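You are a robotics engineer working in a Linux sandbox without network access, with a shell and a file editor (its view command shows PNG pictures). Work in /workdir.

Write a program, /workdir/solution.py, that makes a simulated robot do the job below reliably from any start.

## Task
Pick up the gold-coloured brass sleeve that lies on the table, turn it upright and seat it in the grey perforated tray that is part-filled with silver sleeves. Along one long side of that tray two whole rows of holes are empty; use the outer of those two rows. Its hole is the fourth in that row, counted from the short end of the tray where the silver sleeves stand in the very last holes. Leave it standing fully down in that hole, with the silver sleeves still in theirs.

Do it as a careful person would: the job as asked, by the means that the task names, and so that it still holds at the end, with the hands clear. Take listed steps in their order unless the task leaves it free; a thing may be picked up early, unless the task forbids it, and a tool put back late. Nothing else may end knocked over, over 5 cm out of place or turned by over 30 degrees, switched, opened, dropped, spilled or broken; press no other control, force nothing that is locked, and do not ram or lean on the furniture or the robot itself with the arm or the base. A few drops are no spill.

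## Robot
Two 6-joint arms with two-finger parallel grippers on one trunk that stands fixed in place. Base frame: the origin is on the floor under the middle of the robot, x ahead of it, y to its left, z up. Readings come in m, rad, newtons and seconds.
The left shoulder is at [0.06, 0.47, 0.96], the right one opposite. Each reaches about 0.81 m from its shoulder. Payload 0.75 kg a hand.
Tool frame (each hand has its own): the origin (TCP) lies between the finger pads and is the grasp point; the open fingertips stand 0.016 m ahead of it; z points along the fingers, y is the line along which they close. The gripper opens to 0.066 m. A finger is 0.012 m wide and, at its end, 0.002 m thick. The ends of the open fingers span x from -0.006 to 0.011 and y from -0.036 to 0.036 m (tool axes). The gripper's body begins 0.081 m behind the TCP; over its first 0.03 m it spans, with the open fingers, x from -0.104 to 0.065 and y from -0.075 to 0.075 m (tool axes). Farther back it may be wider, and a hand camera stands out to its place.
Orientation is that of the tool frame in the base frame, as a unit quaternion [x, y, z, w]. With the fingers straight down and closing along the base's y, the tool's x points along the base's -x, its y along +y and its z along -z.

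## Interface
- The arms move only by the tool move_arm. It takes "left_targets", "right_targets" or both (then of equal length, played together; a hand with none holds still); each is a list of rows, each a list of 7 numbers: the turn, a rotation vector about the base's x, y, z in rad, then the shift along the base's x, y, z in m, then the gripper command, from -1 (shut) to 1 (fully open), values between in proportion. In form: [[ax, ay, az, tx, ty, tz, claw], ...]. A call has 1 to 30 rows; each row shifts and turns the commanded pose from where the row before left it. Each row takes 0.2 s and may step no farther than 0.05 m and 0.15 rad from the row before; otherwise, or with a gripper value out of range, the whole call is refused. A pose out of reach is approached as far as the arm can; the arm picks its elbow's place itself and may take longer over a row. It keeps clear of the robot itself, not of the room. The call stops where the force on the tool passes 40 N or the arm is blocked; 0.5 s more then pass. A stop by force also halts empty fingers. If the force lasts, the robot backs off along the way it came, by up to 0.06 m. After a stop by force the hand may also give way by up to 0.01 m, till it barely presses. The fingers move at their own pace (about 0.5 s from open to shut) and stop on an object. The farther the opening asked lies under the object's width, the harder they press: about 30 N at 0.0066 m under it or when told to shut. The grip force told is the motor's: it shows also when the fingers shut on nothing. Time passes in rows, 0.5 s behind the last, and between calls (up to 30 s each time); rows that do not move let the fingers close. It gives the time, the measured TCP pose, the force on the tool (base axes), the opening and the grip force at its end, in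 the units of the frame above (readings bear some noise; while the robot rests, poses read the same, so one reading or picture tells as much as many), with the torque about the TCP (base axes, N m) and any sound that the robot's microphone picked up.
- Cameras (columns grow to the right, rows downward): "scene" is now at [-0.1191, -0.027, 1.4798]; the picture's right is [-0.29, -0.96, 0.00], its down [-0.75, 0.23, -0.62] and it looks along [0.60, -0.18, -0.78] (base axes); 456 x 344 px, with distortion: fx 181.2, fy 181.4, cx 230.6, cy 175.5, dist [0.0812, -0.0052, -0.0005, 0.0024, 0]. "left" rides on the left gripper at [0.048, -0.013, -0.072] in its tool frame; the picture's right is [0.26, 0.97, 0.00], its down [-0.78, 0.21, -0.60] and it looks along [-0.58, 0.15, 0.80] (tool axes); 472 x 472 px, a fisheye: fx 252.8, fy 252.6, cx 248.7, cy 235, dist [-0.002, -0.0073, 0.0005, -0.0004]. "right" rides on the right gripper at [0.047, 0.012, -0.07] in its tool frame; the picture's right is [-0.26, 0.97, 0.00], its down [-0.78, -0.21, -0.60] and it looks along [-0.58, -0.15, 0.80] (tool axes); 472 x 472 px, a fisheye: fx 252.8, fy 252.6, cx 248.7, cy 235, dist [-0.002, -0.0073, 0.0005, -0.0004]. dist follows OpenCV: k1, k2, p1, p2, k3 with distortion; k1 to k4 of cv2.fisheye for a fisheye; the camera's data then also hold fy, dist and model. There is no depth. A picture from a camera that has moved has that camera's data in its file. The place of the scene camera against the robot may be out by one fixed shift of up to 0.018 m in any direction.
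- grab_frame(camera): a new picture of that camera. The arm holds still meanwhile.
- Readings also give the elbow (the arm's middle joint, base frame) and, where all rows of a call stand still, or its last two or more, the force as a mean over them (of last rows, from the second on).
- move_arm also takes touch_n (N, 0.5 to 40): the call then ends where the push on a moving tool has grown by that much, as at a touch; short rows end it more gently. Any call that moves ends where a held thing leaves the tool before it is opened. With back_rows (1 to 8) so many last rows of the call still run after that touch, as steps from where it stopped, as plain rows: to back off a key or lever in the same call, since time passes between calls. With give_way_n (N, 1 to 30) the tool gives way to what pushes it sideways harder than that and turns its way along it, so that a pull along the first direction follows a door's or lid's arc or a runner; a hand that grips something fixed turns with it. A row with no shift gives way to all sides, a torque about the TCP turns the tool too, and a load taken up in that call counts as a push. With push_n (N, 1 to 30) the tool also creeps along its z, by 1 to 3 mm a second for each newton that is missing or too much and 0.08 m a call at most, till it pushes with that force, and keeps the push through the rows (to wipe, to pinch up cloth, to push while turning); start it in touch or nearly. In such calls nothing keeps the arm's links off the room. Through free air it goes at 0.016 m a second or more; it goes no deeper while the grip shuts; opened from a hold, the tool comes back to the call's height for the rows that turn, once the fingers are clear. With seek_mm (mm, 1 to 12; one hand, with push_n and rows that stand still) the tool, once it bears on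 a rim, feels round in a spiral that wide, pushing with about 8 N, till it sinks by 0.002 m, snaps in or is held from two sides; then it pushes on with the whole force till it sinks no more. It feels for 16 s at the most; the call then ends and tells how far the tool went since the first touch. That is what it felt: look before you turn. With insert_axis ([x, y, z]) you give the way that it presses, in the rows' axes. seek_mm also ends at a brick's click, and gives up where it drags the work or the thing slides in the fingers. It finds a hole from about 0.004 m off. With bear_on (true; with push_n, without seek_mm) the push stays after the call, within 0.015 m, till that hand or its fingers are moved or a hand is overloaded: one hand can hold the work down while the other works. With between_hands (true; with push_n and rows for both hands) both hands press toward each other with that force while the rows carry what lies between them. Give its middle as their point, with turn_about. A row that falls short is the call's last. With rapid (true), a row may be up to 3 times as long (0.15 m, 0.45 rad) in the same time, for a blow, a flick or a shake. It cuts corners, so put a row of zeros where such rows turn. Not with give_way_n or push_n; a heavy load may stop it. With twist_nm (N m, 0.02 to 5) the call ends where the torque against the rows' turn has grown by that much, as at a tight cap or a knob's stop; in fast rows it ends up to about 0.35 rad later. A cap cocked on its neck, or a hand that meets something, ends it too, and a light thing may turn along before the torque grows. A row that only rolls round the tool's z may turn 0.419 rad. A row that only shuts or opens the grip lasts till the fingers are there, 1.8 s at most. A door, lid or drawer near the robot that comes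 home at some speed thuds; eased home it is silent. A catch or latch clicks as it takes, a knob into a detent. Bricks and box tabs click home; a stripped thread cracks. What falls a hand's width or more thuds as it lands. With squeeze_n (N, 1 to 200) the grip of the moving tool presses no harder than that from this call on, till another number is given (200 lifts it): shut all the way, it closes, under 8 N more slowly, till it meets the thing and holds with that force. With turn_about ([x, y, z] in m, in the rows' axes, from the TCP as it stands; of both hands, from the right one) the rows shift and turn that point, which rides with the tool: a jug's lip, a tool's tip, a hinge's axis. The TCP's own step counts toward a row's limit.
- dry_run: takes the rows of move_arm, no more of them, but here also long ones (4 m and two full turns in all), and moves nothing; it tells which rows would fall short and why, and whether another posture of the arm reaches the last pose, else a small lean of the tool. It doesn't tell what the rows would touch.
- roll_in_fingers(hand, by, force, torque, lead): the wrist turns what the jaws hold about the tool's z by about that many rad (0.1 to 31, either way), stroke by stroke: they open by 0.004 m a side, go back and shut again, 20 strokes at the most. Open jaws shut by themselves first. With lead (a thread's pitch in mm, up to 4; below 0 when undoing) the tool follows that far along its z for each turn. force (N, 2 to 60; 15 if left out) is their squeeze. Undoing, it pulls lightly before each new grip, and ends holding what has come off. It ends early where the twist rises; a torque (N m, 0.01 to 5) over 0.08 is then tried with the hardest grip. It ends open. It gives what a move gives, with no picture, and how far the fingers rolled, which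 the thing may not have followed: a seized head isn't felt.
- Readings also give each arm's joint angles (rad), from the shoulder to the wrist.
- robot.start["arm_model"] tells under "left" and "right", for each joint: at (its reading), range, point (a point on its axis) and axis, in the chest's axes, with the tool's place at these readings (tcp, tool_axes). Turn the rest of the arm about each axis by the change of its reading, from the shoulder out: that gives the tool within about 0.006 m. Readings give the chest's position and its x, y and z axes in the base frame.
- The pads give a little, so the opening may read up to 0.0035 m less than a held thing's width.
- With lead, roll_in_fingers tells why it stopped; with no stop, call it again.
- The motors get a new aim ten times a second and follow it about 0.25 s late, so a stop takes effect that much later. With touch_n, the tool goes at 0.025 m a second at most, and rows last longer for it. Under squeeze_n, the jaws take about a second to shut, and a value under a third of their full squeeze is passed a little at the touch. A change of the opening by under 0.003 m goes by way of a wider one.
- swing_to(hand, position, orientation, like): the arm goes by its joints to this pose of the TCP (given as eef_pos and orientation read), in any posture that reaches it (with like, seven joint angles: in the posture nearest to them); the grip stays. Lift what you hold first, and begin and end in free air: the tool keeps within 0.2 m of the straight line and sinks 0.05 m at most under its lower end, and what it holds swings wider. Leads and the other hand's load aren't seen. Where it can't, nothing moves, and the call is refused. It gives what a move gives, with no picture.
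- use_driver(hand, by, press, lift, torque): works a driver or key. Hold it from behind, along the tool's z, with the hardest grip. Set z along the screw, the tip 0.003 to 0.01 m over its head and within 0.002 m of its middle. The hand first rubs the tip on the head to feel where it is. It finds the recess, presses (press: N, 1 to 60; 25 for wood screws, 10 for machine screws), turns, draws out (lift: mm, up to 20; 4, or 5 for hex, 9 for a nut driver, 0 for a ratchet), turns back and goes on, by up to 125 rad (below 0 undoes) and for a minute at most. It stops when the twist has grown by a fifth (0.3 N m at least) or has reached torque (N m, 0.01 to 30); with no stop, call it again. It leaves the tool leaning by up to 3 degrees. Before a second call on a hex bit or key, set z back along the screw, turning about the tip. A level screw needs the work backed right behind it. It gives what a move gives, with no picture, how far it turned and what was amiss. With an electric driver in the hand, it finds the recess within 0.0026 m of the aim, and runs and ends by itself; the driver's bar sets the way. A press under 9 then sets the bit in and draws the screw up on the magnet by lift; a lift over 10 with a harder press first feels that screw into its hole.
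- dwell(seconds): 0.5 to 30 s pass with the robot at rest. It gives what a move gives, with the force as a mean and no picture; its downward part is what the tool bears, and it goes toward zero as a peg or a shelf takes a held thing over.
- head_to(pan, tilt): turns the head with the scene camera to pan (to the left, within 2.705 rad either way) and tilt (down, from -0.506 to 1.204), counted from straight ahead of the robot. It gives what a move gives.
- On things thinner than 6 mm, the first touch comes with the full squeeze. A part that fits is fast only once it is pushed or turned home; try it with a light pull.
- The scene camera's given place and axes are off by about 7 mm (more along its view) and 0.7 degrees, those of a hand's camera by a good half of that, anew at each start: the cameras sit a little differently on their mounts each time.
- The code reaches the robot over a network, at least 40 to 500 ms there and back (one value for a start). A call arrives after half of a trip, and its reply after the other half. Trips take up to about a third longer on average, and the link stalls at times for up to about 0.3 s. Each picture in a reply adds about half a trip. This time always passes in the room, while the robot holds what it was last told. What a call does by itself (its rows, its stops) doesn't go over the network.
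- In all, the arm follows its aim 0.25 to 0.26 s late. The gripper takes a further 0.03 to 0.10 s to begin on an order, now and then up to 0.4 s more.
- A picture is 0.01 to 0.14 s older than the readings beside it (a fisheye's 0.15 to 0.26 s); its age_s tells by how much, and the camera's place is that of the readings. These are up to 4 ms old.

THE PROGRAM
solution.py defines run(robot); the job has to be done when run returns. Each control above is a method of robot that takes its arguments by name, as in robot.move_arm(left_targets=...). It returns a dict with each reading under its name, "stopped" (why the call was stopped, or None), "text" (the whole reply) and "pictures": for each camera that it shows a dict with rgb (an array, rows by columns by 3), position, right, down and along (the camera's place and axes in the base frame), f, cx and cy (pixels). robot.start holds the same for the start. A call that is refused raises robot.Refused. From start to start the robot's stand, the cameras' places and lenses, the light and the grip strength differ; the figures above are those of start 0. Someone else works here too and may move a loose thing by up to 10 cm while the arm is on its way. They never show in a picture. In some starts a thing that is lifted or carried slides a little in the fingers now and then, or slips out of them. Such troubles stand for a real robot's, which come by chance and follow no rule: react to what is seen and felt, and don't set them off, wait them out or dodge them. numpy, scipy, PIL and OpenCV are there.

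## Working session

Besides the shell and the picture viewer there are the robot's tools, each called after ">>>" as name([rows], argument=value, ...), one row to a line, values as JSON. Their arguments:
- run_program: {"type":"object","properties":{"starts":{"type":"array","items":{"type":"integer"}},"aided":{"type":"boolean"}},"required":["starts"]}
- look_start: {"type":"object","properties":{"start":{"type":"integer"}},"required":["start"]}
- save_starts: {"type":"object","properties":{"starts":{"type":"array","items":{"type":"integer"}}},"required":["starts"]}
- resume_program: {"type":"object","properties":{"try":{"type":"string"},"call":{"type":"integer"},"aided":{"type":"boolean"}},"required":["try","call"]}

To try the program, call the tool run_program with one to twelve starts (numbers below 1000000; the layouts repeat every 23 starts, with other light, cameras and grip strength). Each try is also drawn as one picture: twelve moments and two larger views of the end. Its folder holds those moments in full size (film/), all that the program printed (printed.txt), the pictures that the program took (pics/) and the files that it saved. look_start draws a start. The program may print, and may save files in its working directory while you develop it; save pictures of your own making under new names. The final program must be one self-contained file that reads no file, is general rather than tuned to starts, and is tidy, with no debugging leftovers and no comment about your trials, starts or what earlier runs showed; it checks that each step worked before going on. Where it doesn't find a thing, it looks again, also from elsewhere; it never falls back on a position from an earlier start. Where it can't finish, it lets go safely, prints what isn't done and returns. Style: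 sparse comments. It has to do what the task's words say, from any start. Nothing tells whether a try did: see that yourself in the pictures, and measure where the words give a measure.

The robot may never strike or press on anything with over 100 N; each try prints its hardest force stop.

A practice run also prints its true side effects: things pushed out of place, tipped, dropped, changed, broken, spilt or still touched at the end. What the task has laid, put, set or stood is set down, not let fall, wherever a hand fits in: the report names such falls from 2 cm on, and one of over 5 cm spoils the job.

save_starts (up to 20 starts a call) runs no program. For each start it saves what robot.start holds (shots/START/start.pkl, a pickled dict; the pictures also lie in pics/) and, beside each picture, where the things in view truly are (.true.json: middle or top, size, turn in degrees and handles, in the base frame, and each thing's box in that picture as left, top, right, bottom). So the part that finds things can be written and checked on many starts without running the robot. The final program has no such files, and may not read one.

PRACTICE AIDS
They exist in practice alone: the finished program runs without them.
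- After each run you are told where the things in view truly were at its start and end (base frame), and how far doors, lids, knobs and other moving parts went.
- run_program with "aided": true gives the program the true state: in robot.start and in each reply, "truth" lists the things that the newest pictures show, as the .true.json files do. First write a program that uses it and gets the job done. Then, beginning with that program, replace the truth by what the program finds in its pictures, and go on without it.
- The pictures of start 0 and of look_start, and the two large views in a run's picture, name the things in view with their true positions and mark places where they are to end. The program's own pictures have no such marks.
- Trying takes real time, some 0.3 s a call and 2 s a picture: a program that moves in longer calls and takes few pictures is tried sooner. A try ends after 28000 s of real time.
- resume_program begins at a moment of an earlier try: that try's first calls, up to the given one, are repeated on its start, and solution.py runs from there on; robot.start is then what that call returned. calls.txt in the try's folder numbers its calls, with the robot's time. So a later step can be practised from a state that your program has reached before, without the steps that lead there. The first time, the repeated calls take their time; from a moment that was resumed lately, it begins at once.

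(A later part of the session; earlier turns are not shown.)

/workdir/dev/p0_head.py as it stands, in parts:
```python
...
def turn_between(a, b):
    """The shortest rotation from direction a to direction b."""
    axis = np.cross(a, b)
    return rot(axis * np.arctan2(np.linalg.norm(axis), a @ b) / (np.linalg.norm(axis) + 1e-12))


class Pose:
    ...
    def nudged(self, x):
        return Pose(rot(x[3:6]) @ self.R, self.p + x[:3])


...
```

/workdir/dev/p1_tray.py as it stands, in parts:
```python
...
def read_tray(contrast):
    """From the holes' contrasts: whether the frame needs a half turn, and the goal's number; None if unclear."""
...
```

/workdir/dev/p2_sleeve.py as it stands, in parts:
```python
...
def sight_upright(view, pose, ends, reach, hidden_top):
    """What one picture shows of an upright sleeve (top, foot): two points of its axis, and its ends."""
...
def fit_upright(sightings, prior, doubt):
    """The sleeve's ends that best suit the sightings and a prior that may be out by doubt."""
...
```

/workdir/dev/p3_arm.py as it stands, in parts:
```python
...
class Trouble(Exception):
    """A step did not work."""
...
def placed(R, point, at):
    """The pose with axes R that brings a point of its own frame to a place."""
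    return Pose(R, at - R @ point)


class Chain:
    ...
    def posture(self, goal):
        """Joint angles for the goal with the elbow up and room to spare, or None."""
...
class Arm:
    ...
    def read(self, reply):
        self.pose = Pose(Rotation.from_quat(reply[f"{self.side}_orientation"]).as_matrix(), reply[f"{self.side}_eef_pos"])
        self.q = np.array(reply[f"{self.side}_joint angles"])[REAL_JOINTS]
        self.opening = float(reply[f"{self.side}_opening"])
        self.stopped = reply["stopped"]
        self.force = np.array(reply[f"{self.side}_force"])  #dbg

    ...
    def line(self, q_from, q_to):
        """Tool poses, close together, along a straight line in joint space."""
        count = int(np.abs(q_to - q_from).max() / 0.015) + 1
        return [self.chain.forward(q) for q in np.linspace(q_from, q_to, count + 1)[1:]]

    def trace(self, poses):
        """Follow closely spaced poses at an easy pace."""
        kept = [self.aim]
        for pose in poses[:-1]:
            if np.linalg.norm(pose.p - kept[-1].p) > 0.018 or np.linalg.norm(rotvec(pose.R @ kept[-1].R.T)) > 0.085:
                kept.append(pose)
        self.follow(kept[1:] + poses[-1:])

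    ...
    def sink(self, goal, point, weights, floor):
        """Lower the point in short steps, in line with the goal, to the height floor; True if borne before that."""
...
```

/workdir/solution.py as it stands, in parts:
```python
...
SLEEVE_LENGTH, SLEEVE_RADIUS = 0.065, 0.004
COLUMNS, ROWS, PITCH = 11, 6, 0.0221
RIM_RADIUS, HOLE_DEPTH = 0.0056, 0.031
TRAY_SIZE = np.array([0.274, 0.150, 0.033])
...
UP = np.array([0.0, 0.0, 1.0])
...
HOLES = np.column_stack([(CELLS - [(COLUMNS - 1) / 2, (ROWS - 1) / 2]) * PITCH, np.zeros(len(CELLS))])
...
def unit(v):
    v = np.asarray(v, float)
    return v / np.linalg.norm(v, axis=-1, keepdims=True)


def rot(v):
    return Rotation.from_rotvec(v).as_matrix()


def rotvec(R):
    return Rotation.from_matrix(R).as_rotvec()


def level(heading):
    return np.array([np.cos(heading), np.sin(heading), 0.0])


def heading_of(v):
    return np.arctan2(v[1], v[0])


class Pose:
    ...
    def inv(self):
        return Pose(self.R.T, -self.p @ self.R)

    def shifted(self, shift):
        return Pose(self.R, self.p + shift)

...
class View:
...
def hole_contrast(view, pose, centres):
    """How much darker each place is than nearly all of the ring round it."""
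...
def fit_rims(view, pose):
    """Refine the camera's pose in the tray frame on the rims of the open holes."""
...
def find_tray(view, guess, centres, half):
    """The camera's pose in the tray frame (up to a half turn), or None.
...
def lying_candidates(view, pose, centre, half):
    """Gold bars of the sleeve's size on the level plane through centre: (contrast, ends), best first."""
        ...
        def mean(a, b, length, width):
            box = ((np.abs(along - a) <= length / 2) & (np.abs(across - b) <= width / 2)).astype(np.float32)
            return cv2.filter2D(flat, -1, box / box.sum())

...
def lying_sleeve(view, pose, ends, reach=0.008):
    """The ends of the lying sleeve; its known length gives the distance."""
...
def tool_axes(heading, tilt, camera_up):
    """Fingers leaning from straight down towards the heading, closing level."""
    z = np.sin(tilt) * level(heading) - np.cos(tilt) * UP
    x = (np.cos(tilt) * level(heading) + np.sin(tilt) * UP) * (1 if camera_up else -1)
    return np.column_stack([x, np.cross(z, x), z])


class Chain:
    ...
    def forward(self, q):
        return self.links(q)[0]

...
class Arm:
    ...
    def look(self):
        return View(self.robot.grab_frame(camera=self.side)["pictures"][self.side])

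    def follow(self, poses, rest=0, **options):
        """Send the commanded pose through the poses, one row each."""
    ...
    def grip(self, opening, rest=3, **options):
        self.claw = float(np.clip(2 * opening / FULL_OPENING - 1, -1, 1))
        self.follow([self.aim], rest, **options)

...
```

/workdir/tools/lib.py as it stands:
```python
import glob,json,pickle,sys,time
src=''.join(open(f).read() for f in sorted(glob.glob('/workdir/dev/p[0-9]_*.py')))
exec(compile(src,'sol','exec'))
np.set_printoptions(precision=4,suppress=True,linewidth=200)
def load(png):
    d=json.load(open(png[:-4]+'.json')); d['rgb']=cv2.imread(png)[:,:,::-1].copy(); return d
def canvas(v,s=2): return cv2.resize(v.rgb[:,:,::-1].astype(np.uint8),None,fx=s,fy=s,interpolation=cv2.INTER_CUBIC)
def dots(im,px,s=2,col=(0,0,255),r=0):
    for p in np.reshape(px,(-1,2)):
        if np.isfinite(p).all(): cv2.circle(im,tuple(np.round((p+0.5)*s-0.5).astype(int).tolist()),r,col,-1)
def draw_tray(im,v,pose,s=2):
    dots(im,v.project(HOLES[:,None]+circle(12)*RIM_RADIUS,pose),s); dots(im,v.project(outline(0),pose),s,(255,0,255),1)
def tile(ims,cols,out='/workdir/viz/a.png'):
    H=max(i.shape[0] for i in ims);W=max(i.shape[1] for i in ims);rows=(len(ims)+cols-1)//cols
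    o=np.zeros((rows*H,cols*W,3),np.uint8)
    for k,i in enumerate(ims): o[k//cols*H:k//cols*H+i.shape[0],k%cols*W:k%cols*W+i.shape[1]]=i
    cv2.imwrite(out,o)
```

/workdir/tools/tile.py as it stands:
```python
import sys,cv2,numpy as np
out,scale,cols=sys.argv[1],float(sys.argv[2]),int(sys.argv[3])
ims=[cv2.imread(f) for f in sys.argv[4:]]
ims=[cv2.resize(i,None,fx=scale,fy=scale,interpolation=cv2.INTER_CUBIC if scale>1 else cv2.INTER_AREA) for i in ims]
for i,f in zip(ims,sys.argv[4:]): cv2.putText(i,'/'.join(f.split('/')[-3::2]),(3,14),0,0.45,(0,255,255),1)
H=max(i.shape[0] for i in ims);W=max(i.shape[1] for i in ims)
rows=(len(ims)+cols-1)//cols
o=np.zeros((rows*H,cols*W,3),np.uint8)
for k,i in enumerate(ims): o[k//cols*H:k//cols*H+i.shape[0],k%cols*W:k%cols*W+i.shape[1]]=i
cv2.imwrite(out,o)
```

```bash
cd /workdir; cat > dev/p4_job.py <<'E'

# ---------------------------------------------------------------- the job

GRIP = np.array([0.001, 0.0, 0.0125])    # where the sleeve's axis crosses the fingers, tool frame
GRIP_FROM_END = 0.016
PICK_TILT = np.radians(30)
STANDING = SLEEVE_LENGTH - HOLE_DEPTH    # height of a seated sleeve over the tray
HULL = np.array([(x, y, z) for z in (-0.081, -0.111) for x, width in ((-0.104, 0.03), (-0.04, 0.075), (0.04, 0.075), (0.065, 0.03))
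                 for y in np.linspace(-width, width, 7)])
# Weights of a pose's errors: shifts along x, y, z, then turns about them in metres a radian.
ROUGH = np.array([1, 1, 1, 0.15, 0.15, 0.15])
PICKING = np.array([1, 1, 1, 0.06, 0.06, 0.08])
ALIGNING = np.array([1, 1, 0.4, 0.04, 0.04, 0.01])
SINKING = np.array([1, 1, 1, 0.04, 0.04, 0.01])


def grasp_pose(ends, turn=0.0):
    """The hand's pose to grip a lying sleeve near ends[0], leaning so that a roll will stand it up."""
    axis = unit(ends[1] - ends[0])
    return placed(tool_axes(heading_of(axis) + turn, PICK_TILT, True), GRIP, ends[0] + GRIP_FROM_END * axis)


def upright_pose(held, heading, foot):
    """The hand's pose that stands the held sleeve (top, foot in the tool frame) with its foot at a place."""
    R = tool_axes(heading, np.pi / 2 - PICK_TILT, False)
    return placed(turn_between(R @ unit(held[0] - held[1]), UP) @ R, held[1], foot)


class Job:
    def __init__(self, robot):
        self.robot = robot
        self.arms = [Arm(robot, "left"), Arm(robot, "right")]
        self.homes = {arm: arm.pose for arm in self.arms}
        self.tray = None       # level pose in the base frame
        self.tray_for = {}     # the tray as each arm's own readings place it
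        self.goal = self.empty = None
        self.holder = self.held = self.heading = None
        self.hint = None

    def other(self, arm):
        return self.arms[arm is self.arms[0]]

    def hole(self):
        return self.tray(HOLES[self.goal])

    # ------------------------------------------------------------ moving about

    def clearance(self, points, margin):
        """How far the lowest of the points is over the table, the tray or the silver sleeves."""
        local = self.tray.inv()(points)
        floor = np.where((np.abs(local[:, :2]) < TRAY_SIZE[:2] / 2 + margin).all(1), 0.0, -TRAY_SIZE[2])
        silver = HOLES if self.empty is None else HOLES[~self.empty]
        near = cKDTree(silver[:, :2]).query(local[:, :2])[0] < margin + SLEEVE_RADIUS
        return (local[:, 2] - np.where(near, STANDING, floor)).min()

    def travel(self, arm, goal):
        """Swing the arm to a pose in free air, arching over what stands on the table."""
        q = arm.chain.posture(goal)
        if q is None:
            raise Trouble(f"the {arm.side} arm cannot reach the place")
        poses = arm.line(arm.command, q)
        if self.tray is not None:
            points = np.vstack([HULL, GRIP] + ([self.held] if arm.holding else []))
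            room = np.array([self.clearance(pose(points), 0.02) for pose in poses])
            lift = ndimage.maximum_filter1d(np.maximum(0.05 - room, 0), 15)
            lift = ndimage.uniform_filter1d(lift, 15)
            poses = [pose.shifted(UP * up) for pose, up in zip(poses, lift)]
        start = arm.aim
        rise = [start.shifted(s * (poses[0].p - start.p)) for s in np.linspace(0, 1, 20)]
        arm.trace(rise + poses)
        note(arm, 'travel')  #dbg
        arm.reach(goal, GRIP, ROUGH, 0.012)

    def rise(self, arm, by):
        arm.reach(arm.pose.shifted(UP * by), GRIP, PICKING, 0.008)

    def park(self, arm):
        outwards = np.sign(arm.chain.shoulder[1])
        self.travel(arm, Pose(tool_axes(0, 0, False), arm.chain.shoulder + [0.25, -0.15 * outwards, 0.06]))

    def make_room(self, arm, goal):
        """Park the other arm if it is near where this one is to go."""
        other = self.other(arm)
        mine, theirs = (pose(np.vstack([HULL, GRIP, arm.chain.wrist])) for pose in (goal, other.pose))
        if (theirs[:, 1] * np.sign(arm.chain.shoulder[1])).max() > (mine[:, 1] * np.sign(arm.chain.shoulder[1])).min() - 0.02:
            self.park(other)

    def peer(self, arm, place, heading, back, height, tilt):
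        """Bring the arm's camera to look at a place from back and above; None where it cannot."""
        goal = placed(tool_axes(heading, tilt, False), arm.camera.p, place - back * level(heading) + height * UP)
        if arm.chain.posture(goal) is None:
            return None
        self.make_room(arm, goal)
        self.travel(arm, goal)
        return arm.look()

    # ------------------------------------------------------------ the tray

    def keep_tray(self, arm, view, pose):
        self.tray_for[arm] = view.pose @ pose.inv()
        self.tray = placed(rot(UP * heading_of(self.tray_for[arm].R[:, 0])), pose.p, view.pose.p)

    def see_tray(self, arm, view, tracking=False):
        """The camera's pose in the tray frame, or None."""
        guess = self.tray_for.get(arm, self.tray).inv() @ view.pose
        pose = find_tray(view, guess, np.outer([0] if tracking else [0, -0.025, 0.025], UP), 0.24, self.empty)
        if pose is None and tracking:
            pose = fit_rims(view, guess, self.empty)
        note(arm, 'tray', pose, guess, view)  #dbg
        if pose is not None:
            self.keep_tray(arm, view, pose)
        return pose

    def sweep(self):
        """Pictures of the table from each hand: where it is, then from other places."""
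        for arm in self.arms[::-1]:
            yield arm, arm.look()
        for ahead, aside in itertools.product((0.35, 0.47, 0.25), (0.1, 0.3)):
            for arm in self.arms[::-1]:
                place = np.r_[ahead + 0.1, aside * np.sign(arm.chain.shoulder[1]), arm.chain.shoulder[2]]
                view = self.peer(arm, place, 0.0, 0.15, 0.12, 0.0)
                if view is not None:
                    yield arm, view

    def find_hole(self):
        """Find the tray, read which of its holes are empty and count out the goal."""
        for arm, view in self.sweep():
            centres = view.pose.p + [0.15, 0, 0] - np.outer([0.15, 0.2, 0.26, 0.34], UP)
            pose = find_tray(view, view.pose, centres, 0.35)
            if pose is None:
                continue
            self.keep_tray(arm, view, pose)
            arm = min(self.arms, key=lambda a: np.linalg.norm(a.chain.shoulder - self.tray.p))
            across = heading_of(self.tray.R[:, 1] * np.sign(self.tray.R[0, 1]))
            for back, height, tilt in ((0.1, 0.22, 0.15), (0.04, 0.24, -0.1), (0.13, 0.19, 0.3), (0.0, 0.22, -0.25)):
                view = self.peer(arm, self.tray.p, across, back, height, tilt)
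                pose = None if view is None else self.see_tray(arm, view)
                pattern = None if pose is None else read_tray(hole_contrast(view, pose, HOLES))
                if pattern is not None:
                    half_turn, self.goal, self.empty = pattern
                    self.tray_for = {}
                    self.keep_tray(arm, view, Pose(rot(UP * np.pi * half_turn)) @ pose)
                    note(self, 'hole')  #dbg
                    return
        raise Trouble("the tray and its empty rows were not found")

    # ------------------------------------------------------------ picking up

    def spot_sleeve(self, view, centre, half):
        """The ends of the lying sleeve near a place, on the table or on the tray; or None."""
        heights = self.tray.p[2] + SLEEVE_RADIUS - np.array([TRAY_SIZE[2], 0.0])
        found = [f for z in heights for f in lying_candidates(view, view.pose, np.r_[centre[:2], z], half)[:3]]
        for score, ends in sorted(found, key=lambda f: -f[0]):
            ends = lying_sleeve(view, view.pose, ends)
            note(self, 'spot', score, ends)  #dbg
            if ends is not None and heights[0] - 0.05 < ends[0, 2] < heights[1] + 0.04:
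                return ends
        return None

    def find_sleeve(self):
        for arm in self.arms:
            view = arm.look()
            ends = self.spot_sleeve(view, view.pose.p + [0.1, 0, 0], 0.3)
            if ends is not None:
                return ends
        for arm, view in self.sweep():
            ends = self.spot_sleeve(view, view.pose.p + [0.1, 0, 0], 0.3)
            if ends is not None:
                return ends
        raise Trouble("the brass sleeve was not found")

    def plan_heading(self, arm, held):
        """The hand's heading for the way into the hole: within reach and with the wrist well bent; or None."""
        options = []
        for offset in np.radians([0, 5, 10, 15, 20, 25]):
            heading = heading_of(self.hole() - arm.chain.shoulder) + offset * np.sign(arm.chain.shoulder[1])
            poses = [upright_pose(held, heading, self.hole() + UP * z) for z in (0.04, -HOLE_DEPTH)]
            postures = [arm.chain.posture(pose) for pose in poses]
            if all(q is not None for q in postures):
                spare = arm.chain.span - np.linalg.norm(poses[1](arm.chain.wrist) - arm.chain.shoulder)
                bend = min(q[4] for q in postures)
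                options.append((offset + 6 * max(0.35 - bend, 0) + 80 * max(0.04 - spare, 0), heading))
        return min(options)[1] if options else None

    def plan_grasp(self, ends):
        """The arm, the order of the ends and a small turn of the hand for the best grasp."""
        options = []
        for arm, way, turn in itertools.product(self.arms, (1, -1), (0.0, -0.2, 0.2)):
            grasp = grasp_pose(ends[::way], turn)
            postures = [arm.chain.posture(grasp.shifted(UP * z)) for z in (0.0, 0.11)]
            if any(q is None or q[4] < 0.15 for q in postures):
                continue
            if self.plan_heading(arm, grasp_pose(ends).inv()(ends)) is not None:
                options.append((abs(turn) * 5 - grasp.R[0, 2], len(options), arm, way, turn))
        if not options:
            raise Trouble("the sleeve lies where no hand can take it")
        return min(options)[2:]

    def track_sleeve(self, arm, ends, leeway):
        """Look for the lying sleeve where it was last seen; it may have moved by leeway at the most."""
        view = arm.look()
        seen = lying_sleeve(view, view.pose, ends)
        seen = self.spot_sleeve(view, ends.mean(0), 0.16) if seen is None else seen
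        note(arm, 'track', seen)  #dbg
        if seen is None:
            raise Trouble("the sleeve is not where it was")
        seen = seen if (seen[1] - seen[0]) @ (ends[1] - ends[0]) > 0 else seen[::-1]
        if np.abs(seen - ends)[:, :2].max() > leeway:
            self.hint = seen
            raise Trouble("the sleeve has moved")
        return seen

    def pick_up(self):
        ends, self.hint = self.find_sleeve() if self.hint is None else self.hint, None
        arm, way, turn = self.plan_grasp(ends)
        self.holder, ends = arm, ends[::way]
        hover = grasp_pose(ends, turn).shifted(UP * 0.11)
        self.make_room(arm, hover)
        self.travel(arm, hover)
        arm.claw = 0.0
        for height, leeway in ((0.07, 0.05), (0.035, 0.025), (0.018, 0.015)):
            ends = self.track_sleeve(arm, ends, leeway)
            arm.reach(grasp_pose(ends, turn).shifted(UP * height), GRIP, PICKING, 0.003)
        ends = self.track_sleeve(arm, ends, 0.012)
        if not arm.sink(grasp_pose(ends, turn), GRIP, PICKING, ends[0, 2] - 0.02):
            raise Trouble("the fingertips did not find the table")
        note(arm, 'touch')  #dbg
        ends = self.track_sleeve(arm, ends, 0.012)
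        arm.follow([arm.aim.shifted(UP * 0.005)], rest=0)
        arm.grip(0.0)
        if not SLEEVE_RADIUS < arm.opening < 2.5 * SLEEVE_RADIUS:
            raise Trouble("the fingers did not close on the sleeve")
        arm.holding = True
        lying = grasp_pose(ends)
        self.held = lying.inv()(ends) + lying.R.T @ ((arm.pose(GRIP) - lying(GRIP)) @ unit(ends[0] - ends[1]) * unit(ends[1] - ends[0]))
        view = arm.look()
        seen = lying_sleeve(view, view.pose, arm.pose(self.held))
        note(arm, 'held', self.held, None if seen is None else arm.pose.inv()(seen))  #dbg
        self.rise(arm, 0.06)

    # ------------------------------------------------------------ seating

    def watch(self, number=0):
        """Place the free hand's camera to see the hole from across the holding hand's line."""
        arm = self.other(self.holder)
        side = np.sign(self.holder.chain.shoulder[1])
        places = [(118, 0.18, 0.12), (130, 0.17, 0.10), (135, 0.19, 0.14), (112, 0.2, 0.15)]
        for angle, back, height in places[number % 4:] + places[:number % 4]:
            heading = self.heading + side * np.radians(angle)
            goal = placed(tool_axes(heading, 0.87, False), arm.camera.p, self.hole() - back * level(heading) + height * UP)
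            if arm.chain.posture(goal) is not None:
                self.travel(arm, goal)
                if self.see_tray(arm, arm.look()) is not None:
                    return
        raise Trouble("the watching hand does not see the tray")

    def measure(self, doubt):
        """The held sleeve's top and foot in the tray frame, from both hands' cameras."""
        arm = self.holder
        views = {a: a.look() for a in (self.other(arm), arm)}
        poses = {a: self.see_tray(a, view, True) for a, view in views.items()}
        if any(pose is None for pose in poses.values()):
            raise Trouble("the tray went out of sight")
        to_tray = self.tray_for[arm].inv() @ arm.pose
        ends = to_tray(self.held)
        for reach in (2 * doubt + 0.002, 0.002):
            sightings = [sight_upright(views[a], poses[a], ends, reach, 0.028 if a is arm else 0.022) for a in views]
            note(self, 'sight', views, poses, sightings, ends)  #dbg
            sightings = [s for s in sightings if s is not None]
            if not sightings:
                break
            ends, misses = fit_upright(sightings, to_tray(self.held), doubt)
            note(self, 'fit', ends, misses)  #dbg
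        self.held = to_tray.inv()(ends)
        return ends, len(sightings)

    def aligned(self, ends, height):
        """The hand's pose that stands the measured sleeve on the hole's axis, its foot at a height."""
        arm, R = self.holder, self.tray.R
        upright = R @ turn_between(unit(ends[0] - ends[1]), UP) @ R.T
        return placed(upright @ arm.pose.R, self.held[1], arm.pose(self.held[1]) + R @ (HOLES[self.goal] + UP * height - ends[1]))

    def carry(self):
        """Stand the sleeve up in the air and bring it over the hole."""
        arm = self.holder
        self.heading = self.plan_heading(arm, self.held)
        if self.heading is None:
            raise Trouble("the hole is out of reach")
        self.watch()
        along = self.tray.R[:, 0] * np.sign(self.tray.R[:, 0] @ (arm.chain.shoulder - self.hole()))
        self.travel(arm, upright_pose(self.held, self.heading, self.hole() + 0.06 * along + UP * 0.055))
        if self.see_tray(arm, arm.look()) is None:
            raise Trouble("the holding hand does not see the tray")
        arm.reach(upright_pose(self.held, self.heading, self.hole() + UP * 0.035), self.held[1], ROUGH, 0.006)
        self.see_tray(arm, arm.look())

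    def insert(self):
        arm, doubt = self.holder, 0.008
        for _ in range(25):
            ends, cameras = self.measure(doubt)
            doubt = 0.003
            off = np.linalg.norm((ends[1] - HOLES[self.goal])[:2])
            lean = np.linalg.norm(unit(ends[0] - ends[1])[:2])
            height = ends[1, 2]
            note(self, 'align', ends, off, lean, cameras)  #dbg
            if height < -0.004 and off < 0.003:
                depth = max(height - 0.008, -HOLE_DEPTH - 0.008) if height > -0.018 else -HOLE_DEPTH - 0.008
                goal = self.aligned(ends, depth)
                if arm.sink(goal, self.held[1], SINKING, goal(self.held[1])[2]):
                    note(arm, 'borne')  #dbg
                    return
            elif height < 0.007 and off < 0.0008 and lean < 0.03:
                goal = self.aligned(ends, -0.007)
                if arm.sink(goal, self.held[1], SINKING, goal(self.held[1])[2]):
                    note(arm, 'rim')  #dbg
                    self.rise(arm, 0.012)
            else:
                safe = 0.004 + 1.5 * off + 0.08 * lean
                arm.reach(self.aligned(ends, max(min(safe, max(height, 0.004)), height - 0.02)), self.held[1], ALIGNING, 0.0004)
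        raise Trouble("the sleeve did not go into the hole")

    def let_go(self):
        arm = self.holder
        arm.follow([arm.aim.shifted(UP * 0.005)], rest=0)
        arm.grip(0.024)
        self.rise(arm, 0.03)
        arm.reach(arm.pose.shifted(-0.05 * arm.pose.R[:, 2]), GRIP, PICKING, 0.008)

    def seated(self):
        sightings, ideal = [], HOLES[self.goal] + np.outer([STANDING, -HOLE_DEPTH], UP)
        for arm in self.arms:
            view = arm.look()
            pose = self.see_tray(arm, view, True)
            sighting = None if pose is None else sight_upright(view, pose, ideal, 0.004, 0.003)
            if sighting is not None and sighting[2][0] is not None:
                sightings.append(sighting)
        if not sightings:
            return False
        ends = fit_upright(sightings, ideal, 0.003)[0]
        note(self, 'seated', ends - ideal, len(sightings))  #dbg
        return np.abs(ends[0] - ideal[0]).max() < 0.003

    def run(self):
        self.find_hole()
        self.pick_up()
        self.carry()
        self.insert()
        self.let_go()
        self.seated()
        self.rise(self.holder, 0.05)
        for arm in self.arms:
            self.park(arm)


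def run(robot):
    robot = Log(robot)  #dbg
    try:
        Job(robot).run()
    except Trouble as trouble:
        print("Not done:", trouble)
    finally:  #dbg
        robot.save()  #dbg
E
cat > dev/log.py <<'E'

import pickle,time
np.set_printoptions(precision=4,suppress=True,linewidth=200)
NOTES=[];CALLS=[]
class Log:
    def __init__(s,robot):
        s.r=robot; CALLS.clear(); NOTES.clear(); CALLS.append(('start',{},robot.start)); s.start=robot.start; s.Refused=robot.Refused
    def __getattr__(s,n):
        def f(**k):
            r=getattr(s.r,n)(**k); CALLS.append((n,k,r)); return r
        return f
    def save(s):
        pickle.dump(CALLS,open('log.pkl','wb')); open('notes.txt','w').write('\n'.join(NOTES)+'\n')
def mm(x): return 'None' if x is None else str(np.round(np.ravel(x)*1e3,1))
def note(o,tag,*a):
    t=f'{len(CALLS)-1:3d} {CALLS[-1][2].get("clock",0) if CALLS else 0:5.1f} {tag} '
    if tag in('move','travel','touch','borne','rim'):
        t+=f'{o.side[0]} p{mm(o.pose.p)} q{np.round(o.q,2)} lead{np.round((o.command-o.q)*1e3).astype(int)} sl{np.round(o.slack/PLAY,1)} F{o.force} op{o.opening} {(o.stopped or "")[:110]}'
    elif tag=='tray':
        pose,guess,v=a
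        t+=f'{o.side[0]} '+('None' if pose is None else f'cam{mm(pose.p)} d{mm(pose.p-guess.p)} r{np.round(np.degrees(rotvec(pose.R@guess.R.T)),1)}')+f' rim{np.round(getattr(v,"rim",[]),2)} opt{np.round(getattr(v,"options",[]),2).ravel()}'
    elif tag=='hole': t+=f'{o.goal} {mm(o.hole())} '+'/'.join(''.join('.' if e else 'o' for e in r) for r in o.empty.reshape(ROWS,COLUMNS))
    elif tag=='spot': t+=f'{a[0]:.1f} {mm(a[1])}'
    elif tag=='sight': t+=str([None if s is None else [x is not None for x in s[2]] for s in a[2]])+str([round(getattr(v,'line_score',0),1) for v in a[0].values()])
    elif tag=='fit': t+=f'{mm(a[0]-HOLES[o.goal])} m{np.round(a[1],1)}'
    elif tag=='align': t+=f'{mm(a[0]-HOLES[o.goal])} off {a[1]*1e3:.2f} lean {np.degrees(a[2]):.1f} cams {a[3]} held{mm(o.held)}'
    else: t+=' '.join(mm(x) if isinstance(x,np.ndarray) or x is None else str(x) for x in a)
    NOTES.append(t)
E
cat > tools/build.sh <<'E'
#!/bin/bash
cd /workdir
if [ "$1" = final ]; then cat dev/p[0-9]_*.py | grep -v '#dbg$' > solution.py; else cat dev/p[0-9]_*.py dev/log.py > solution.py; fi
python -m py_compile solution.py && wc -l solution.py; rm -rf __pycache__
E
chmod +x tools/build.sh; sed -i "s#^src=.*#src=''.join(open(f).read() for f in sorted(glob.glob('/workdir/dev/p[0-9]_*.py'))+['/workdir/dev/log.py'])#" tools/lib.py; tools/build.sh
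```

```text
1095 solution.py
```

>>> run_program(starts=[1], aided=true)

```text
start 1: the program ran to its end; ended at 32 s after 24 calls; force stops 0; side effects: brass sleeve is still touched; picture: runs/007_start1/film.png
truly, at the start (base frame, m): brass sleeve middle [0.338, 0.149, 0.784], turned -90.0 degrees; front row tray hole top [0.315, -0.144, 0.782], turned -90.0 degrees; metal sleeve middle [0.359, -0.122, 0.814], turned 2.0 degrees; metal sleeve middle [0.359, -0.144, 0.814], turned 25.0 degrees; metal sleeve middle [0.359, -0.1, 0.814], turned -21.0 degrees; metal sleeve middle [0.359, -0.167, 0.814], turned 48.0 degrees; metal sleeve middle [0.381, -0.122, 0.814], turned 163.0 degrees; metal sleeve middle [0.359, -0.078, 0.814], turned -44.0 degrees; metal sleeve middle [0.381, -0.144, 0.814], turned -174.0 degrees; metal sleeve middle [0.381, -0.167, 0.814], turned -151.0 degrees; metal sleeve middle [0.381, -0.078, 0.814], turned 140.0 degrees; metal sleeve middle [0.359, -0.056, 0.814], turned -67.0 degrees; metal sleeve middle [0.403, -0.122, 0.814], turned 33.0 degrees; metal sleeve middle [0.403, -0.144, 0.814], turned 56.0 degrees; metal sleeve middle [0.403, -0.1, 0.814], turned 10.0 degrees; metal sleeve middle [0.381, -0.189, 0.814], turned -128.0 degrees
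truly, at the end (base frame, m): brass sleeve middle [0.338, 0.15, 0.784], turned -90.0 degrees; front row tray hole top [0.315, -0.144, 0.782], turned -90.0 degrees; metal sleeve middle [0.359, -0.122, 0.814], turned 2.0 degrees; metal sleeve middle [0.359, -0.1, 0.814], turned -21.0 degrees; metal sleeve middle [0.359, -0.144, 0.814], turned 25.0 degrees; metal sleeve middle [0.359, -0.078, 0.814], turned -44.0 degrees; metal sleeve middle [0.381, -0.122, 0.814], turned 163.0 degrees; metal sleeve middle [0.381, -0.144, 0.814], turned -174.0 degrees; metal sleeve middle [0.381, -0.078, 0.814], turned 140.0 degrees; metal sleeve middle [0.359, -0.167, 0.814], turned 48.0 degrees; metal sleeve middle [0.359, -0.056, 0.814], turned -67.0 degrees; metal sleeve middle [0.403, -0.122, 0.814], turned 33.0 degrees; metal sleeve middle [0.403, -0.1, 0.814], turned 10.0 degrees; metal sleeve middle [0.381, -0.167, 0.814], turned -151.0 degrees; metal sleeve middle [0.381, -0.056, 0.814], turned 117.0 degrees; metal sleeve middle [0.403, -0.144, 0.814], turned 56.0 degrees
Not done: the fingers did not close on the sleeve
```

```bash
cd /workdir; cut -c1-210 runs/007_start1/notes.txt; python - <<'E'
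import pickle
l=pickle.load(open('/workdir/runs/007_start1/log.pkl','rb'))
print(l[-1][1], l[-1][2]['left_opening'],l[-1][2]['left_grasp_force'])
E
python tools/tile.py viz/a.png 0.9 3 $(ls runs/007_start1/pics/*.png | tail -n 6)
```

```text
  2   2.5 move r p[ 343.1 -119.3  970. ] q[ 0.95  0.28  1.51 -0.13  1.27  1.06] lead[ 1  6  3  0 -2  0] sl[ 1.   0.3  1.  -1.  -1.   1. ] F[4.1 5.3 6.5] op0.0659 
  2   2.5 travel r p[ 343.1 -119.3  970. ] q[ 0.95  0.28  1.51 -0.13  1.27  1.06] lead[ 1  6  3  0 -2  0] sl[ 1.   0.3  1.  -1.  -1.   1. ] F[4.1 5.3 6.5] op0.0659 
  3   0.0 tray r cam[ -0.4  99.2 224. ] d[-0.8  0.8  0.3] r[0.3 0.4 0.2] rim[45.    0.41  0.39] opt[3.73 0.99 1.53 0.4  1.25 0.32]
  3   0.0 hole 7 [ 326.2 -150.   810.5] .........../.........../...oooooo.o/..ooo.ooooo/.oooooooooo/......o....
  4   0.0 spot 34.0 [307.6 139.9 791.1 372.4 145.1 791.1]
  6  14.5 move l p[316.7 142.5 915.5] q[ 1.13  0.2   1.9  -0.6   0.96 -1.59] lead[  5  -3  28 -31 -44  30] sl[ 1.  -0.1  1.  -1.  -1.  -1. ] F[ 2.3 -6.   5.2] op0.0664 
  6  14.5 travel l p[316.7 142.5 915.5] q[ 1.13  0.2   1.9  -0.6   0.96 -1.59] lead[  5  -3  28 -31 -44  30] sl[ 1.  -0.1  1.  -1.  -1.  -1. ] F[ 2.3 -6.   5.2] op0.0664 
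  7   0.0 track [303.3 140.4 785.3 368.  146.5 785.3]
  8  16.3 move l p[311.1 142.7 884.2] q[ 1.14  0.25  1.96 -0.64  0.88 -1.51] lead[  5   7  30 -43 -49  47] sl[ 1.  1.  1. -1. -1.  1.] F[ 2.1 -2.8  6.9] op0.033 
  9  17.4 move l p[309.2 141.7 865.2] q[ 1.15  0.28  1.99 -0.68  0.82 -1.44] lead[  5  12  28 -59 -44  58] sl[ 1.  1.  1. -1. -1.  1.] F[ 3.4 -3.3  6.6] op0.033 
 10  18.6 move l p[311.6 141.9 865.1] q[ 1.15  0.28  1.99 -0.71  0.81 -1.43] lead[  7  13  26 -63 -42  68] sl[ 1.   1.   0.7 -1.  -0.5  1. ] F[ 0.9 -2.9  6.9] op0.033 
 11   0.0 track [302.3 143.3 782.8 367.2 147.4 782.8]
 12  20.4 move l p[308.6 144.6 834.7] q[ 1.15  0.34  2.04 -0.78  0.73 -1.34] lead[  6  13  22 -55 -40  57] sl[ 0.5  1.   1.  -1.  -1.   1. ] F[ 1.9 -3.4  5.8] op0.033 
 13  21.5 move l p[309.2 143.  827. ] q[ 1.15  0.35  2.04 -0.8   0.7  -1.33] lead[ -2  14  19 -56 -33  57] sl[-1.   1.   0.6 -1.  -1.   1. ] F[ 0.7 -1.8  5.3] op0.033 
 14   0.0 track [301.8 145.3 782.3 366.7 148.8 782.3]
 15  23.1 move l p[309.6 147.1 809.7] q[ 1.14  0.4   2.04 -0.81  0.69 -1.32] lead[  1  13  17 -69 -34  77] sl[-1.   1.   0.3 -1.  -1.   1. ] F[-2.7 -1.   6.6] op0.033 
 16   0.0 track [301.9 145.5 783.3 366.8 149.2 783.3]
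 17  24.6 move l p[310.7 146.2 806.5] q[ 1.14  0.41  2.04 -0.83  0.68 -1.29] lead[  1  15  17 -74 -34  77] sl[-1.   1.   0.3 -1.  -1.   1. ] F[-0.6 -1.7  6.7] op0.033 
 18  25.7 move l p[310.8 146.2 803.9] q[ 1.14  0.42  2.04 -0.84  0.67 -1.28] lead[  3  16  17 -78 -36  79] sl[ 0.   1.   0.3 -1.  -1.   1. ] F[-2.5  0.8  5.3] op0.033 
 19  26.9 move l p[310.8 146.3 803.7] q[ 1.14  0.42  2.04 -0.84  0.67 -1.28] lead[  3  23  17 -88 -43  88] sl[ 0.   1.   0.3 -1.  -1.   1. ] F[-1.6 -0.3  5.3] op0.033 
 20  28.0 move l p[310.9 146.5 803.5] q[ 1.14  0.42  2.04 -0.84  0.67 -1.28] lead[  3  31  15 -98 -51  98] sl[ 0.  1.  0. -1. -1.  1.] F[-1.6  1.6  5.2] op0.033 
 21  28.9 move l p[310.9 146.6 803.4] q[ 1.14  0.42  2.04 -0.84  0.67 -1.28] lead[   3   40   15 -108  -59  107] sl[ 0.  1.  0. -1. -1.  1.] F[-1.   1.7  4.7] op0.033 
 21  28.9 touch l p[310.9 146.6 803.4] q[ 1.14  0.42  2.04 -0.84  0.67 -1.28] lead[   3   40   15 -108  -59  107] sl[ 0.  1.  0. -1. -1.  1.] F[-1.   1.7  4.7] op0.033 
 22   0.0 track [301.8 145.6 783.3 366.7 149.2 783.3]
 23  30.3 move l p[309.9 147.5 802.8] q[ 1.14  0.42  2.04 -0.83  0.67 -1.29] lead[   3   26   15 -101  -53   98] sl[ 0.   0.4 -0.   1.   0.6 -1. ] F[-1.   2.3 -0.6] op0.033 
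 24  32.0 move l p[310.  147.5 803. ] q[ 1.14  0.42  2.04 -0.83  0.67 -1.29] lead[   3   26   15 -101  -53  100] sl[ 0.   0.4 -0.   1.   0.6 -0.5] F[-0.9 -1.7  0.6] op0.0 
{'left_targets': [[0.0, 0.0, 0.0, 0.0, 0.0, 0.0, -1.0], [0.0, 0.0, 0.0, 0.0, 0.0, 0.0, -1.0], [0.0, 0.0, 0.0, 0.0, 0.0, 0.0, -1.0], [0.0, 0.0, 0.0, 0.0, 0.0, 0.0, -1.0]]} 0.0 19.9
```

View /workdir/viz/a.png

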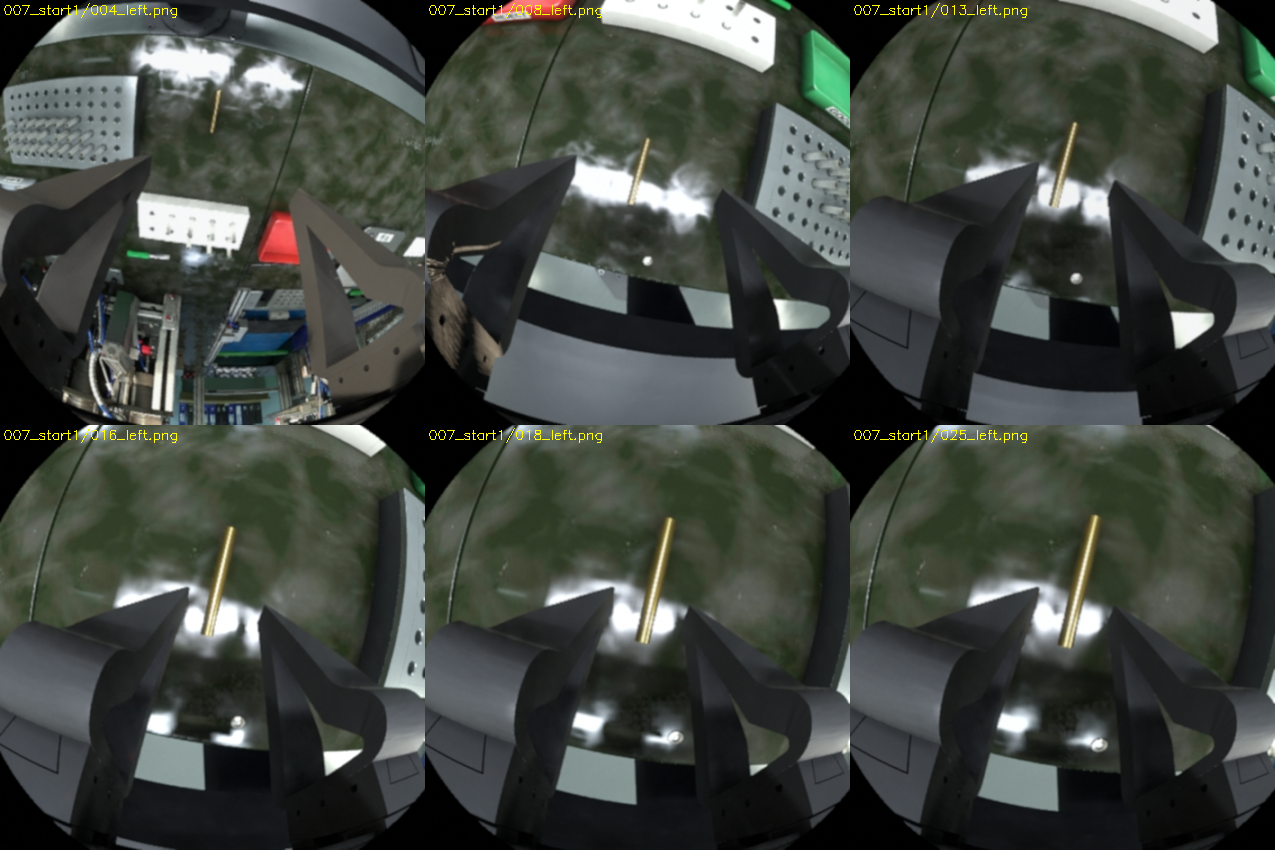

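```bash
cd /workdir; cat > /tmp/a.py <<'E'
exec(open('/workdir/tools/lib.py').read())
log=pickle.load(open('runs/007_start1/log.pkl','rb'))
def P(r,s='left'): return Pose(Rotation.from_quat(r[s+'_orientation']).as_matrix(),r[s+'_eef_pos'])
aim=P(log[0][2])
for n,(name,k,r) in enumerate(log):
    if name=='move_arm' and 'left_targets' in k:
        for row in k['left_targets']: aim=aim.nudged(np.r_[row[3:6],row[:3]])
        p=P(r); print(n,'aim-pose',mm(aim.p-p.p),'rot',mm(rotvec(aim.R@p.R.T)),'tilt',np.degrees(np.arccos(-p.R[2,2])).round(1),r['left_torque'],r['left_force'],r['left_joint angles'])
print(log[21][2]['text'])
print(log[22][2]['truth'][:2])
E
python /tmp/a.py; cat runs/007_start1/calls.txt | head -8
```

```text
5 aim-pose [-0.  -1.3 -4.5] rot [-14.8 -24.2 -17.4] tilt 27.3 [0.27, 0.16, 0.26] [3.2, -5.3, 4.8] [1.108, 0.199, 0.0, 1.855, -0.545, 1.018, -1.4]
6 aim-pose [-0.2 -1.9 -4.1] rot [-19.  -18.4 -17.3] tilt 29.1 [0.25, 0.11, 0.3] [2.3, -6.0, 5.2] [1.131, 0.199, 0.0, 1.902, -0.599, 0.965, -1.592]
8 aim-pose [-0.4 -0.7 -8.3] rot [-17.8 -19.  -13.6] tilt 28.7 [0.33, 0.09, 0.24] [2.1, -2.8, 6.9] [1.14, 0.246, 0.0, 1.957, -0.637, 0.881, -1.513]
9 aim-pose [ 0.4 -1.  -8. ] rot [-15.7 -22.2 -15.6] tilt 29.2 [0.32, 0.05, 0.27] [3.4, -3.3, 6.6] [1.147, 0.276, 0.0, 1.991, -0.684, 0.815, -1.44]
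10 aim-pose [ 0.5 -1.6 -7.5] rot [-17.9 -24.9 -11.1] tilt 30.0 [0.34, 0.02, 0.22] [0.9, -2.9, 6.9] [1.147, 0.279, 0.0, 1.993, -0.707, 0.813, -1.426]
12 aim-pose [-0.7 -1.3 -8. ] rot [-16.4 -12.6 -15.8] tilt 30.0 [0.32, 0.01, 0.28] [1.9, -3.4, 5.8] [1.148, 0.337, 0.0, 2.037, -0.78, 0.73, -1.342]
13 aim-pose [ 1.7  0.5 -7.1] rot [-12.8 -15.4  -7.7] tilt 29.8 [0.16, -0.06, 0.1] [0.7, -1.8, 5.3] [1.147, 0.354, 0.0, 2.04, -0.796, 0.703, -1.328]
15 aim-pose [ 2.1 -0.8 -6.3] rot [-19.9 -20.5  -5.2] tilt 29.3 [0.31, -0.03, 0.3] [-2.7, -1.0, 6.6] [1.14, 0.4, 0.0, 2.042, -0.812, 0.688, -1.316]
17 aim-pose [ 2.  -1.3 -6.2] rot [-19.6 -21.9  -8.8] tilt 29.5 [0.31, 0.0, 0.25] [-0.6, -1.7, 6.7] [1.14, 0.408, 0.0, 2.042, -0.829, 0.677, -1.286]
18 aim-pose [ 2.  -1.8 -6.7] rot [-19.7 -22.3 -12.2] tilt 29.5 [0.31, 0.0, 0.24] [-2.5, 0.8, 5.3] [1.138, 0.415, 0.0, 2.042, -0.836, 0.672, -1.278]
19 aim-pose [ 2.  -2.3 -9.5] rot [-20.  -22.2 -15.5] tilt 29.5 [0.28, -0.05, 0.23] [-1.6, -0.3, 5.3] [1.138, 0.417, 0.0, 2.042, -0.836, 0.672, -1.278]
20 aim-pose [  1.9  -3.  -12.4] rot [-20.7 -21.8 -19. ] tilt 29.5 [0.25, -0.03, 0.2] [-1.6, 1.6, 5.2] [1.138, 0.417, 0.0, 2.044, -0.836, 0.672, -1.278]
21 aim-pose [  1.8  -3.8 -15.4] rot [-23.6 -20.8 -25.3] tilt 29.5 [0.23, -0.04, 0.18] [-1.0, 1.7, 4.7] [1.138, 0.417, 0.0, 2.044, -0.836, 0.672, -1.278]
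23 aim-pose [ 2.8 -4.7 -9.8] rot [-30.3 -26.8 -23. ] tilt 29.1 [-0.35, 0.04, -0.23] [-1.0, 2.3, -0.6] [1.138, 0.417, 0.0, 2.044, -0.827, 0.674, -1.288]
24 aim-pose [  2.7  -4.7 -10. ] rot [-28.9 -27.2 -20.5] tilt 29.1 [0.27, -0.09, 0.07] [-0.9, -1.7, 0.6] [1.138, 0.417, 0.0, 2.044, -0.827, 0.674, -1.29]
clock: 28.9
left_eef_pos: [0.3109, 0.1466, 0.8034]
left_orientation: [0.967, 0.03, 0.254, -0.013]
left_force: [-1.0, 1.7, 4.7]
left_torque: [0.23, -0.04, 0.18]
left_opening: 0.033
left_grasp_force: 0.0
left_joint angles: [1.138, 0.417, 0.0, 2.044, -0.836, 0.672, -1.278]
left_elbow: [0.1354, 0.3089, 1.2094]
left hand out of reach, approached as far as the arm can: row 1 (row 1: the arm would meet the robot's body; short by 0.003 m and 0.0 rad)
right_eef_pos: [0.3422, -0.1197, 0.9673]
right_orientation: [0.04, 0.996, -0.003, 0.076]
right_force: [-0.8, -1.5, 0.4]
right_torque: [-0.05, 0.06, 0.03]
right_opening: 0.0659
right_grasp_force: 0.1
right_joint angles: [0.949, 0.283, 0.0, 1.511, -0.134, 1.271, 1.065]
right_elbow: [0.1418, -0.3531, 1.2323]
left joints allow a turn about the tool's z of: [0.0, 0.0]
chest position: [0.0001, -0.0, 0.96]
chest axes: [[1.0, 0.0, 0.0], [0.0, 1.0, 0.0], [0.0, 0.0, 1.0]]
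head pan, tilt: [-0.03, 1.101]
[{'name': 'brass sleeve', 'centre': [0.338, 0.149, 0.784], 'size': [0.008, 0.008, 0.065], 'yaw': -90.0, 'tilt': 90, 'foot_top_z': [0.779, 0.788]}, {'name': 'front row tray hole', 'top': [0.315, -0.144, 0.782], 'size': [0.01, 0.01], 'yaw': -90.0}]
1 0.2 s grab_frame
2 2.5 s move_arm
3 2.7 s grab_frame
4 3.6 s grab_frame
5 13.0 s move_arm
6 14.5 s move_arm
7 14.8 s grab_frame
8 16.3 s move_arm
```

View /workdir/runs/007_start1/film.png

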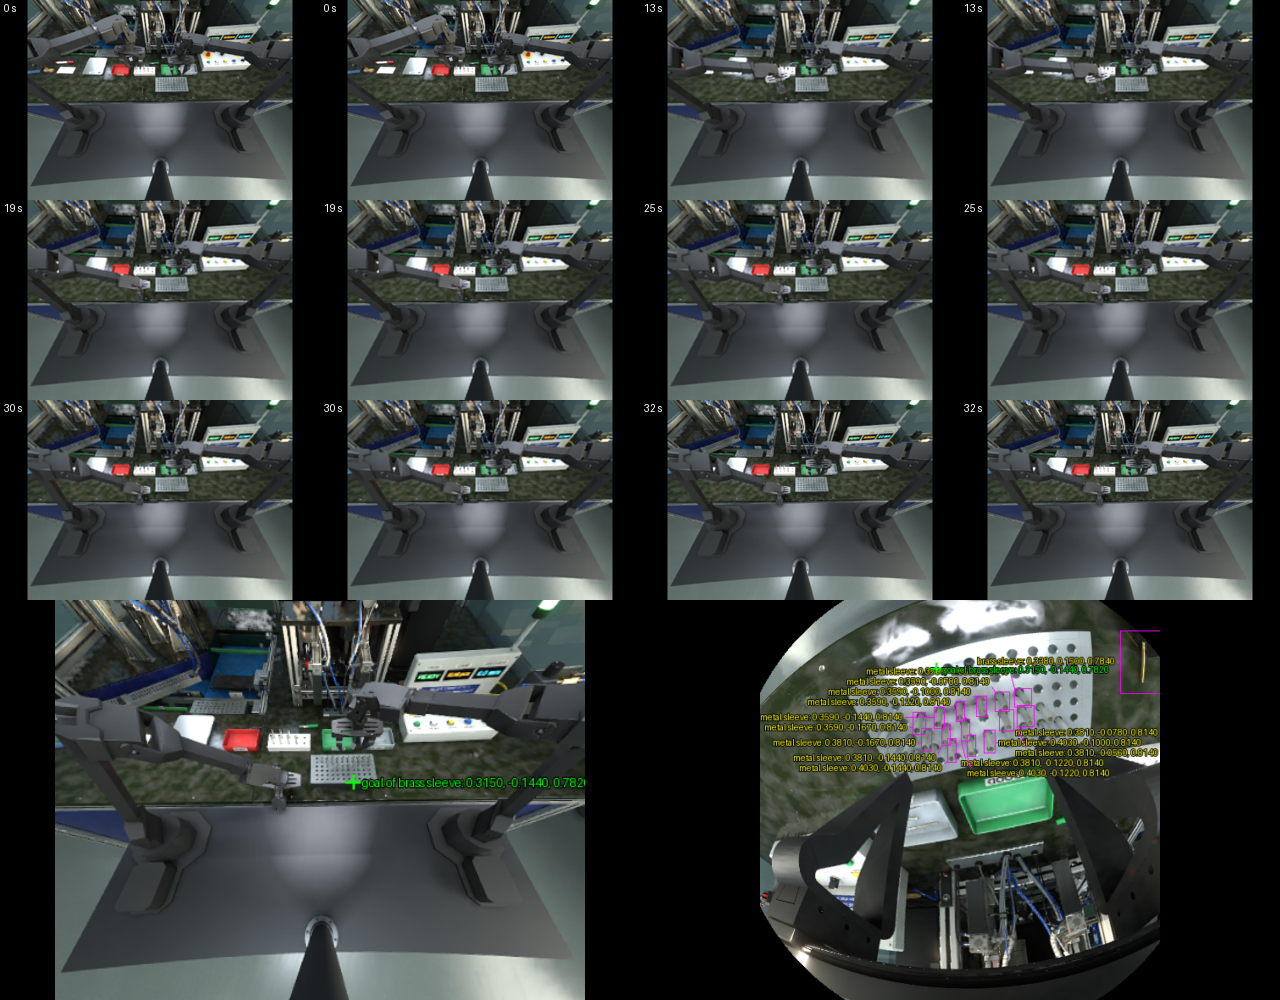

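```bash
cd /workdir; cat > dev/e4.py <<'E'
import re
def run(robot):
    L=Arm(robot,'left')
    def dry(poses):
        rows=[];last=L.aim
        for p in poses:
            rows.append([float(v) for v in (*rotvec(p.R@last.R.T),*(p.p-last.p),1.0)]); last=p
        return robot.dry_run(left_targets=rows)
    def probe(goal,depth=0.1):
        top=goal.shifted(UP*depth); q=L.chain.posture(top)
        if q is None: return 'nopost'
        ps=[L.chain.forward(x) for x in np.linspace(L.q,q,12)[1:]]+[goal]
        r=dry(ps); global first
        if first<3: print({k:v for k,v in r.items() if k!='pictures'}); first+=1
        m=re.findall(r'row (\d+): ([^;]*); short by ([\d.]+) m',r['text'])
        return [(a,b[-10:],c) for a,b,c in m] or 'ok'
    global first; first=0
    for tilt in (30,24,18):
        print('pick',tilt,[(x,probe(placed(tool_axes(0,np.radians(tilt),True),GRIP,np.array([x,0.147,0.74])),0.14)) for x in (0.22,0.28,0.32,0.35,0.38,0.41)])
    h=np.array([0.315,-0.144,0.79]); rad=heading_of(h-L.chain.shoulder)
    for tilt in (58,66,74):
        print('ins',tilt,[(o,probe(placed(tool_axes(rad+np.radians(o),np.radians(tilt),False),GRIP,h))) for o in (-15,0,10,20,30)])
E
cat dev/p[0-9]_*.py dev/log.py dev/e4.py > solution.py
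```

```text
(no output)
```

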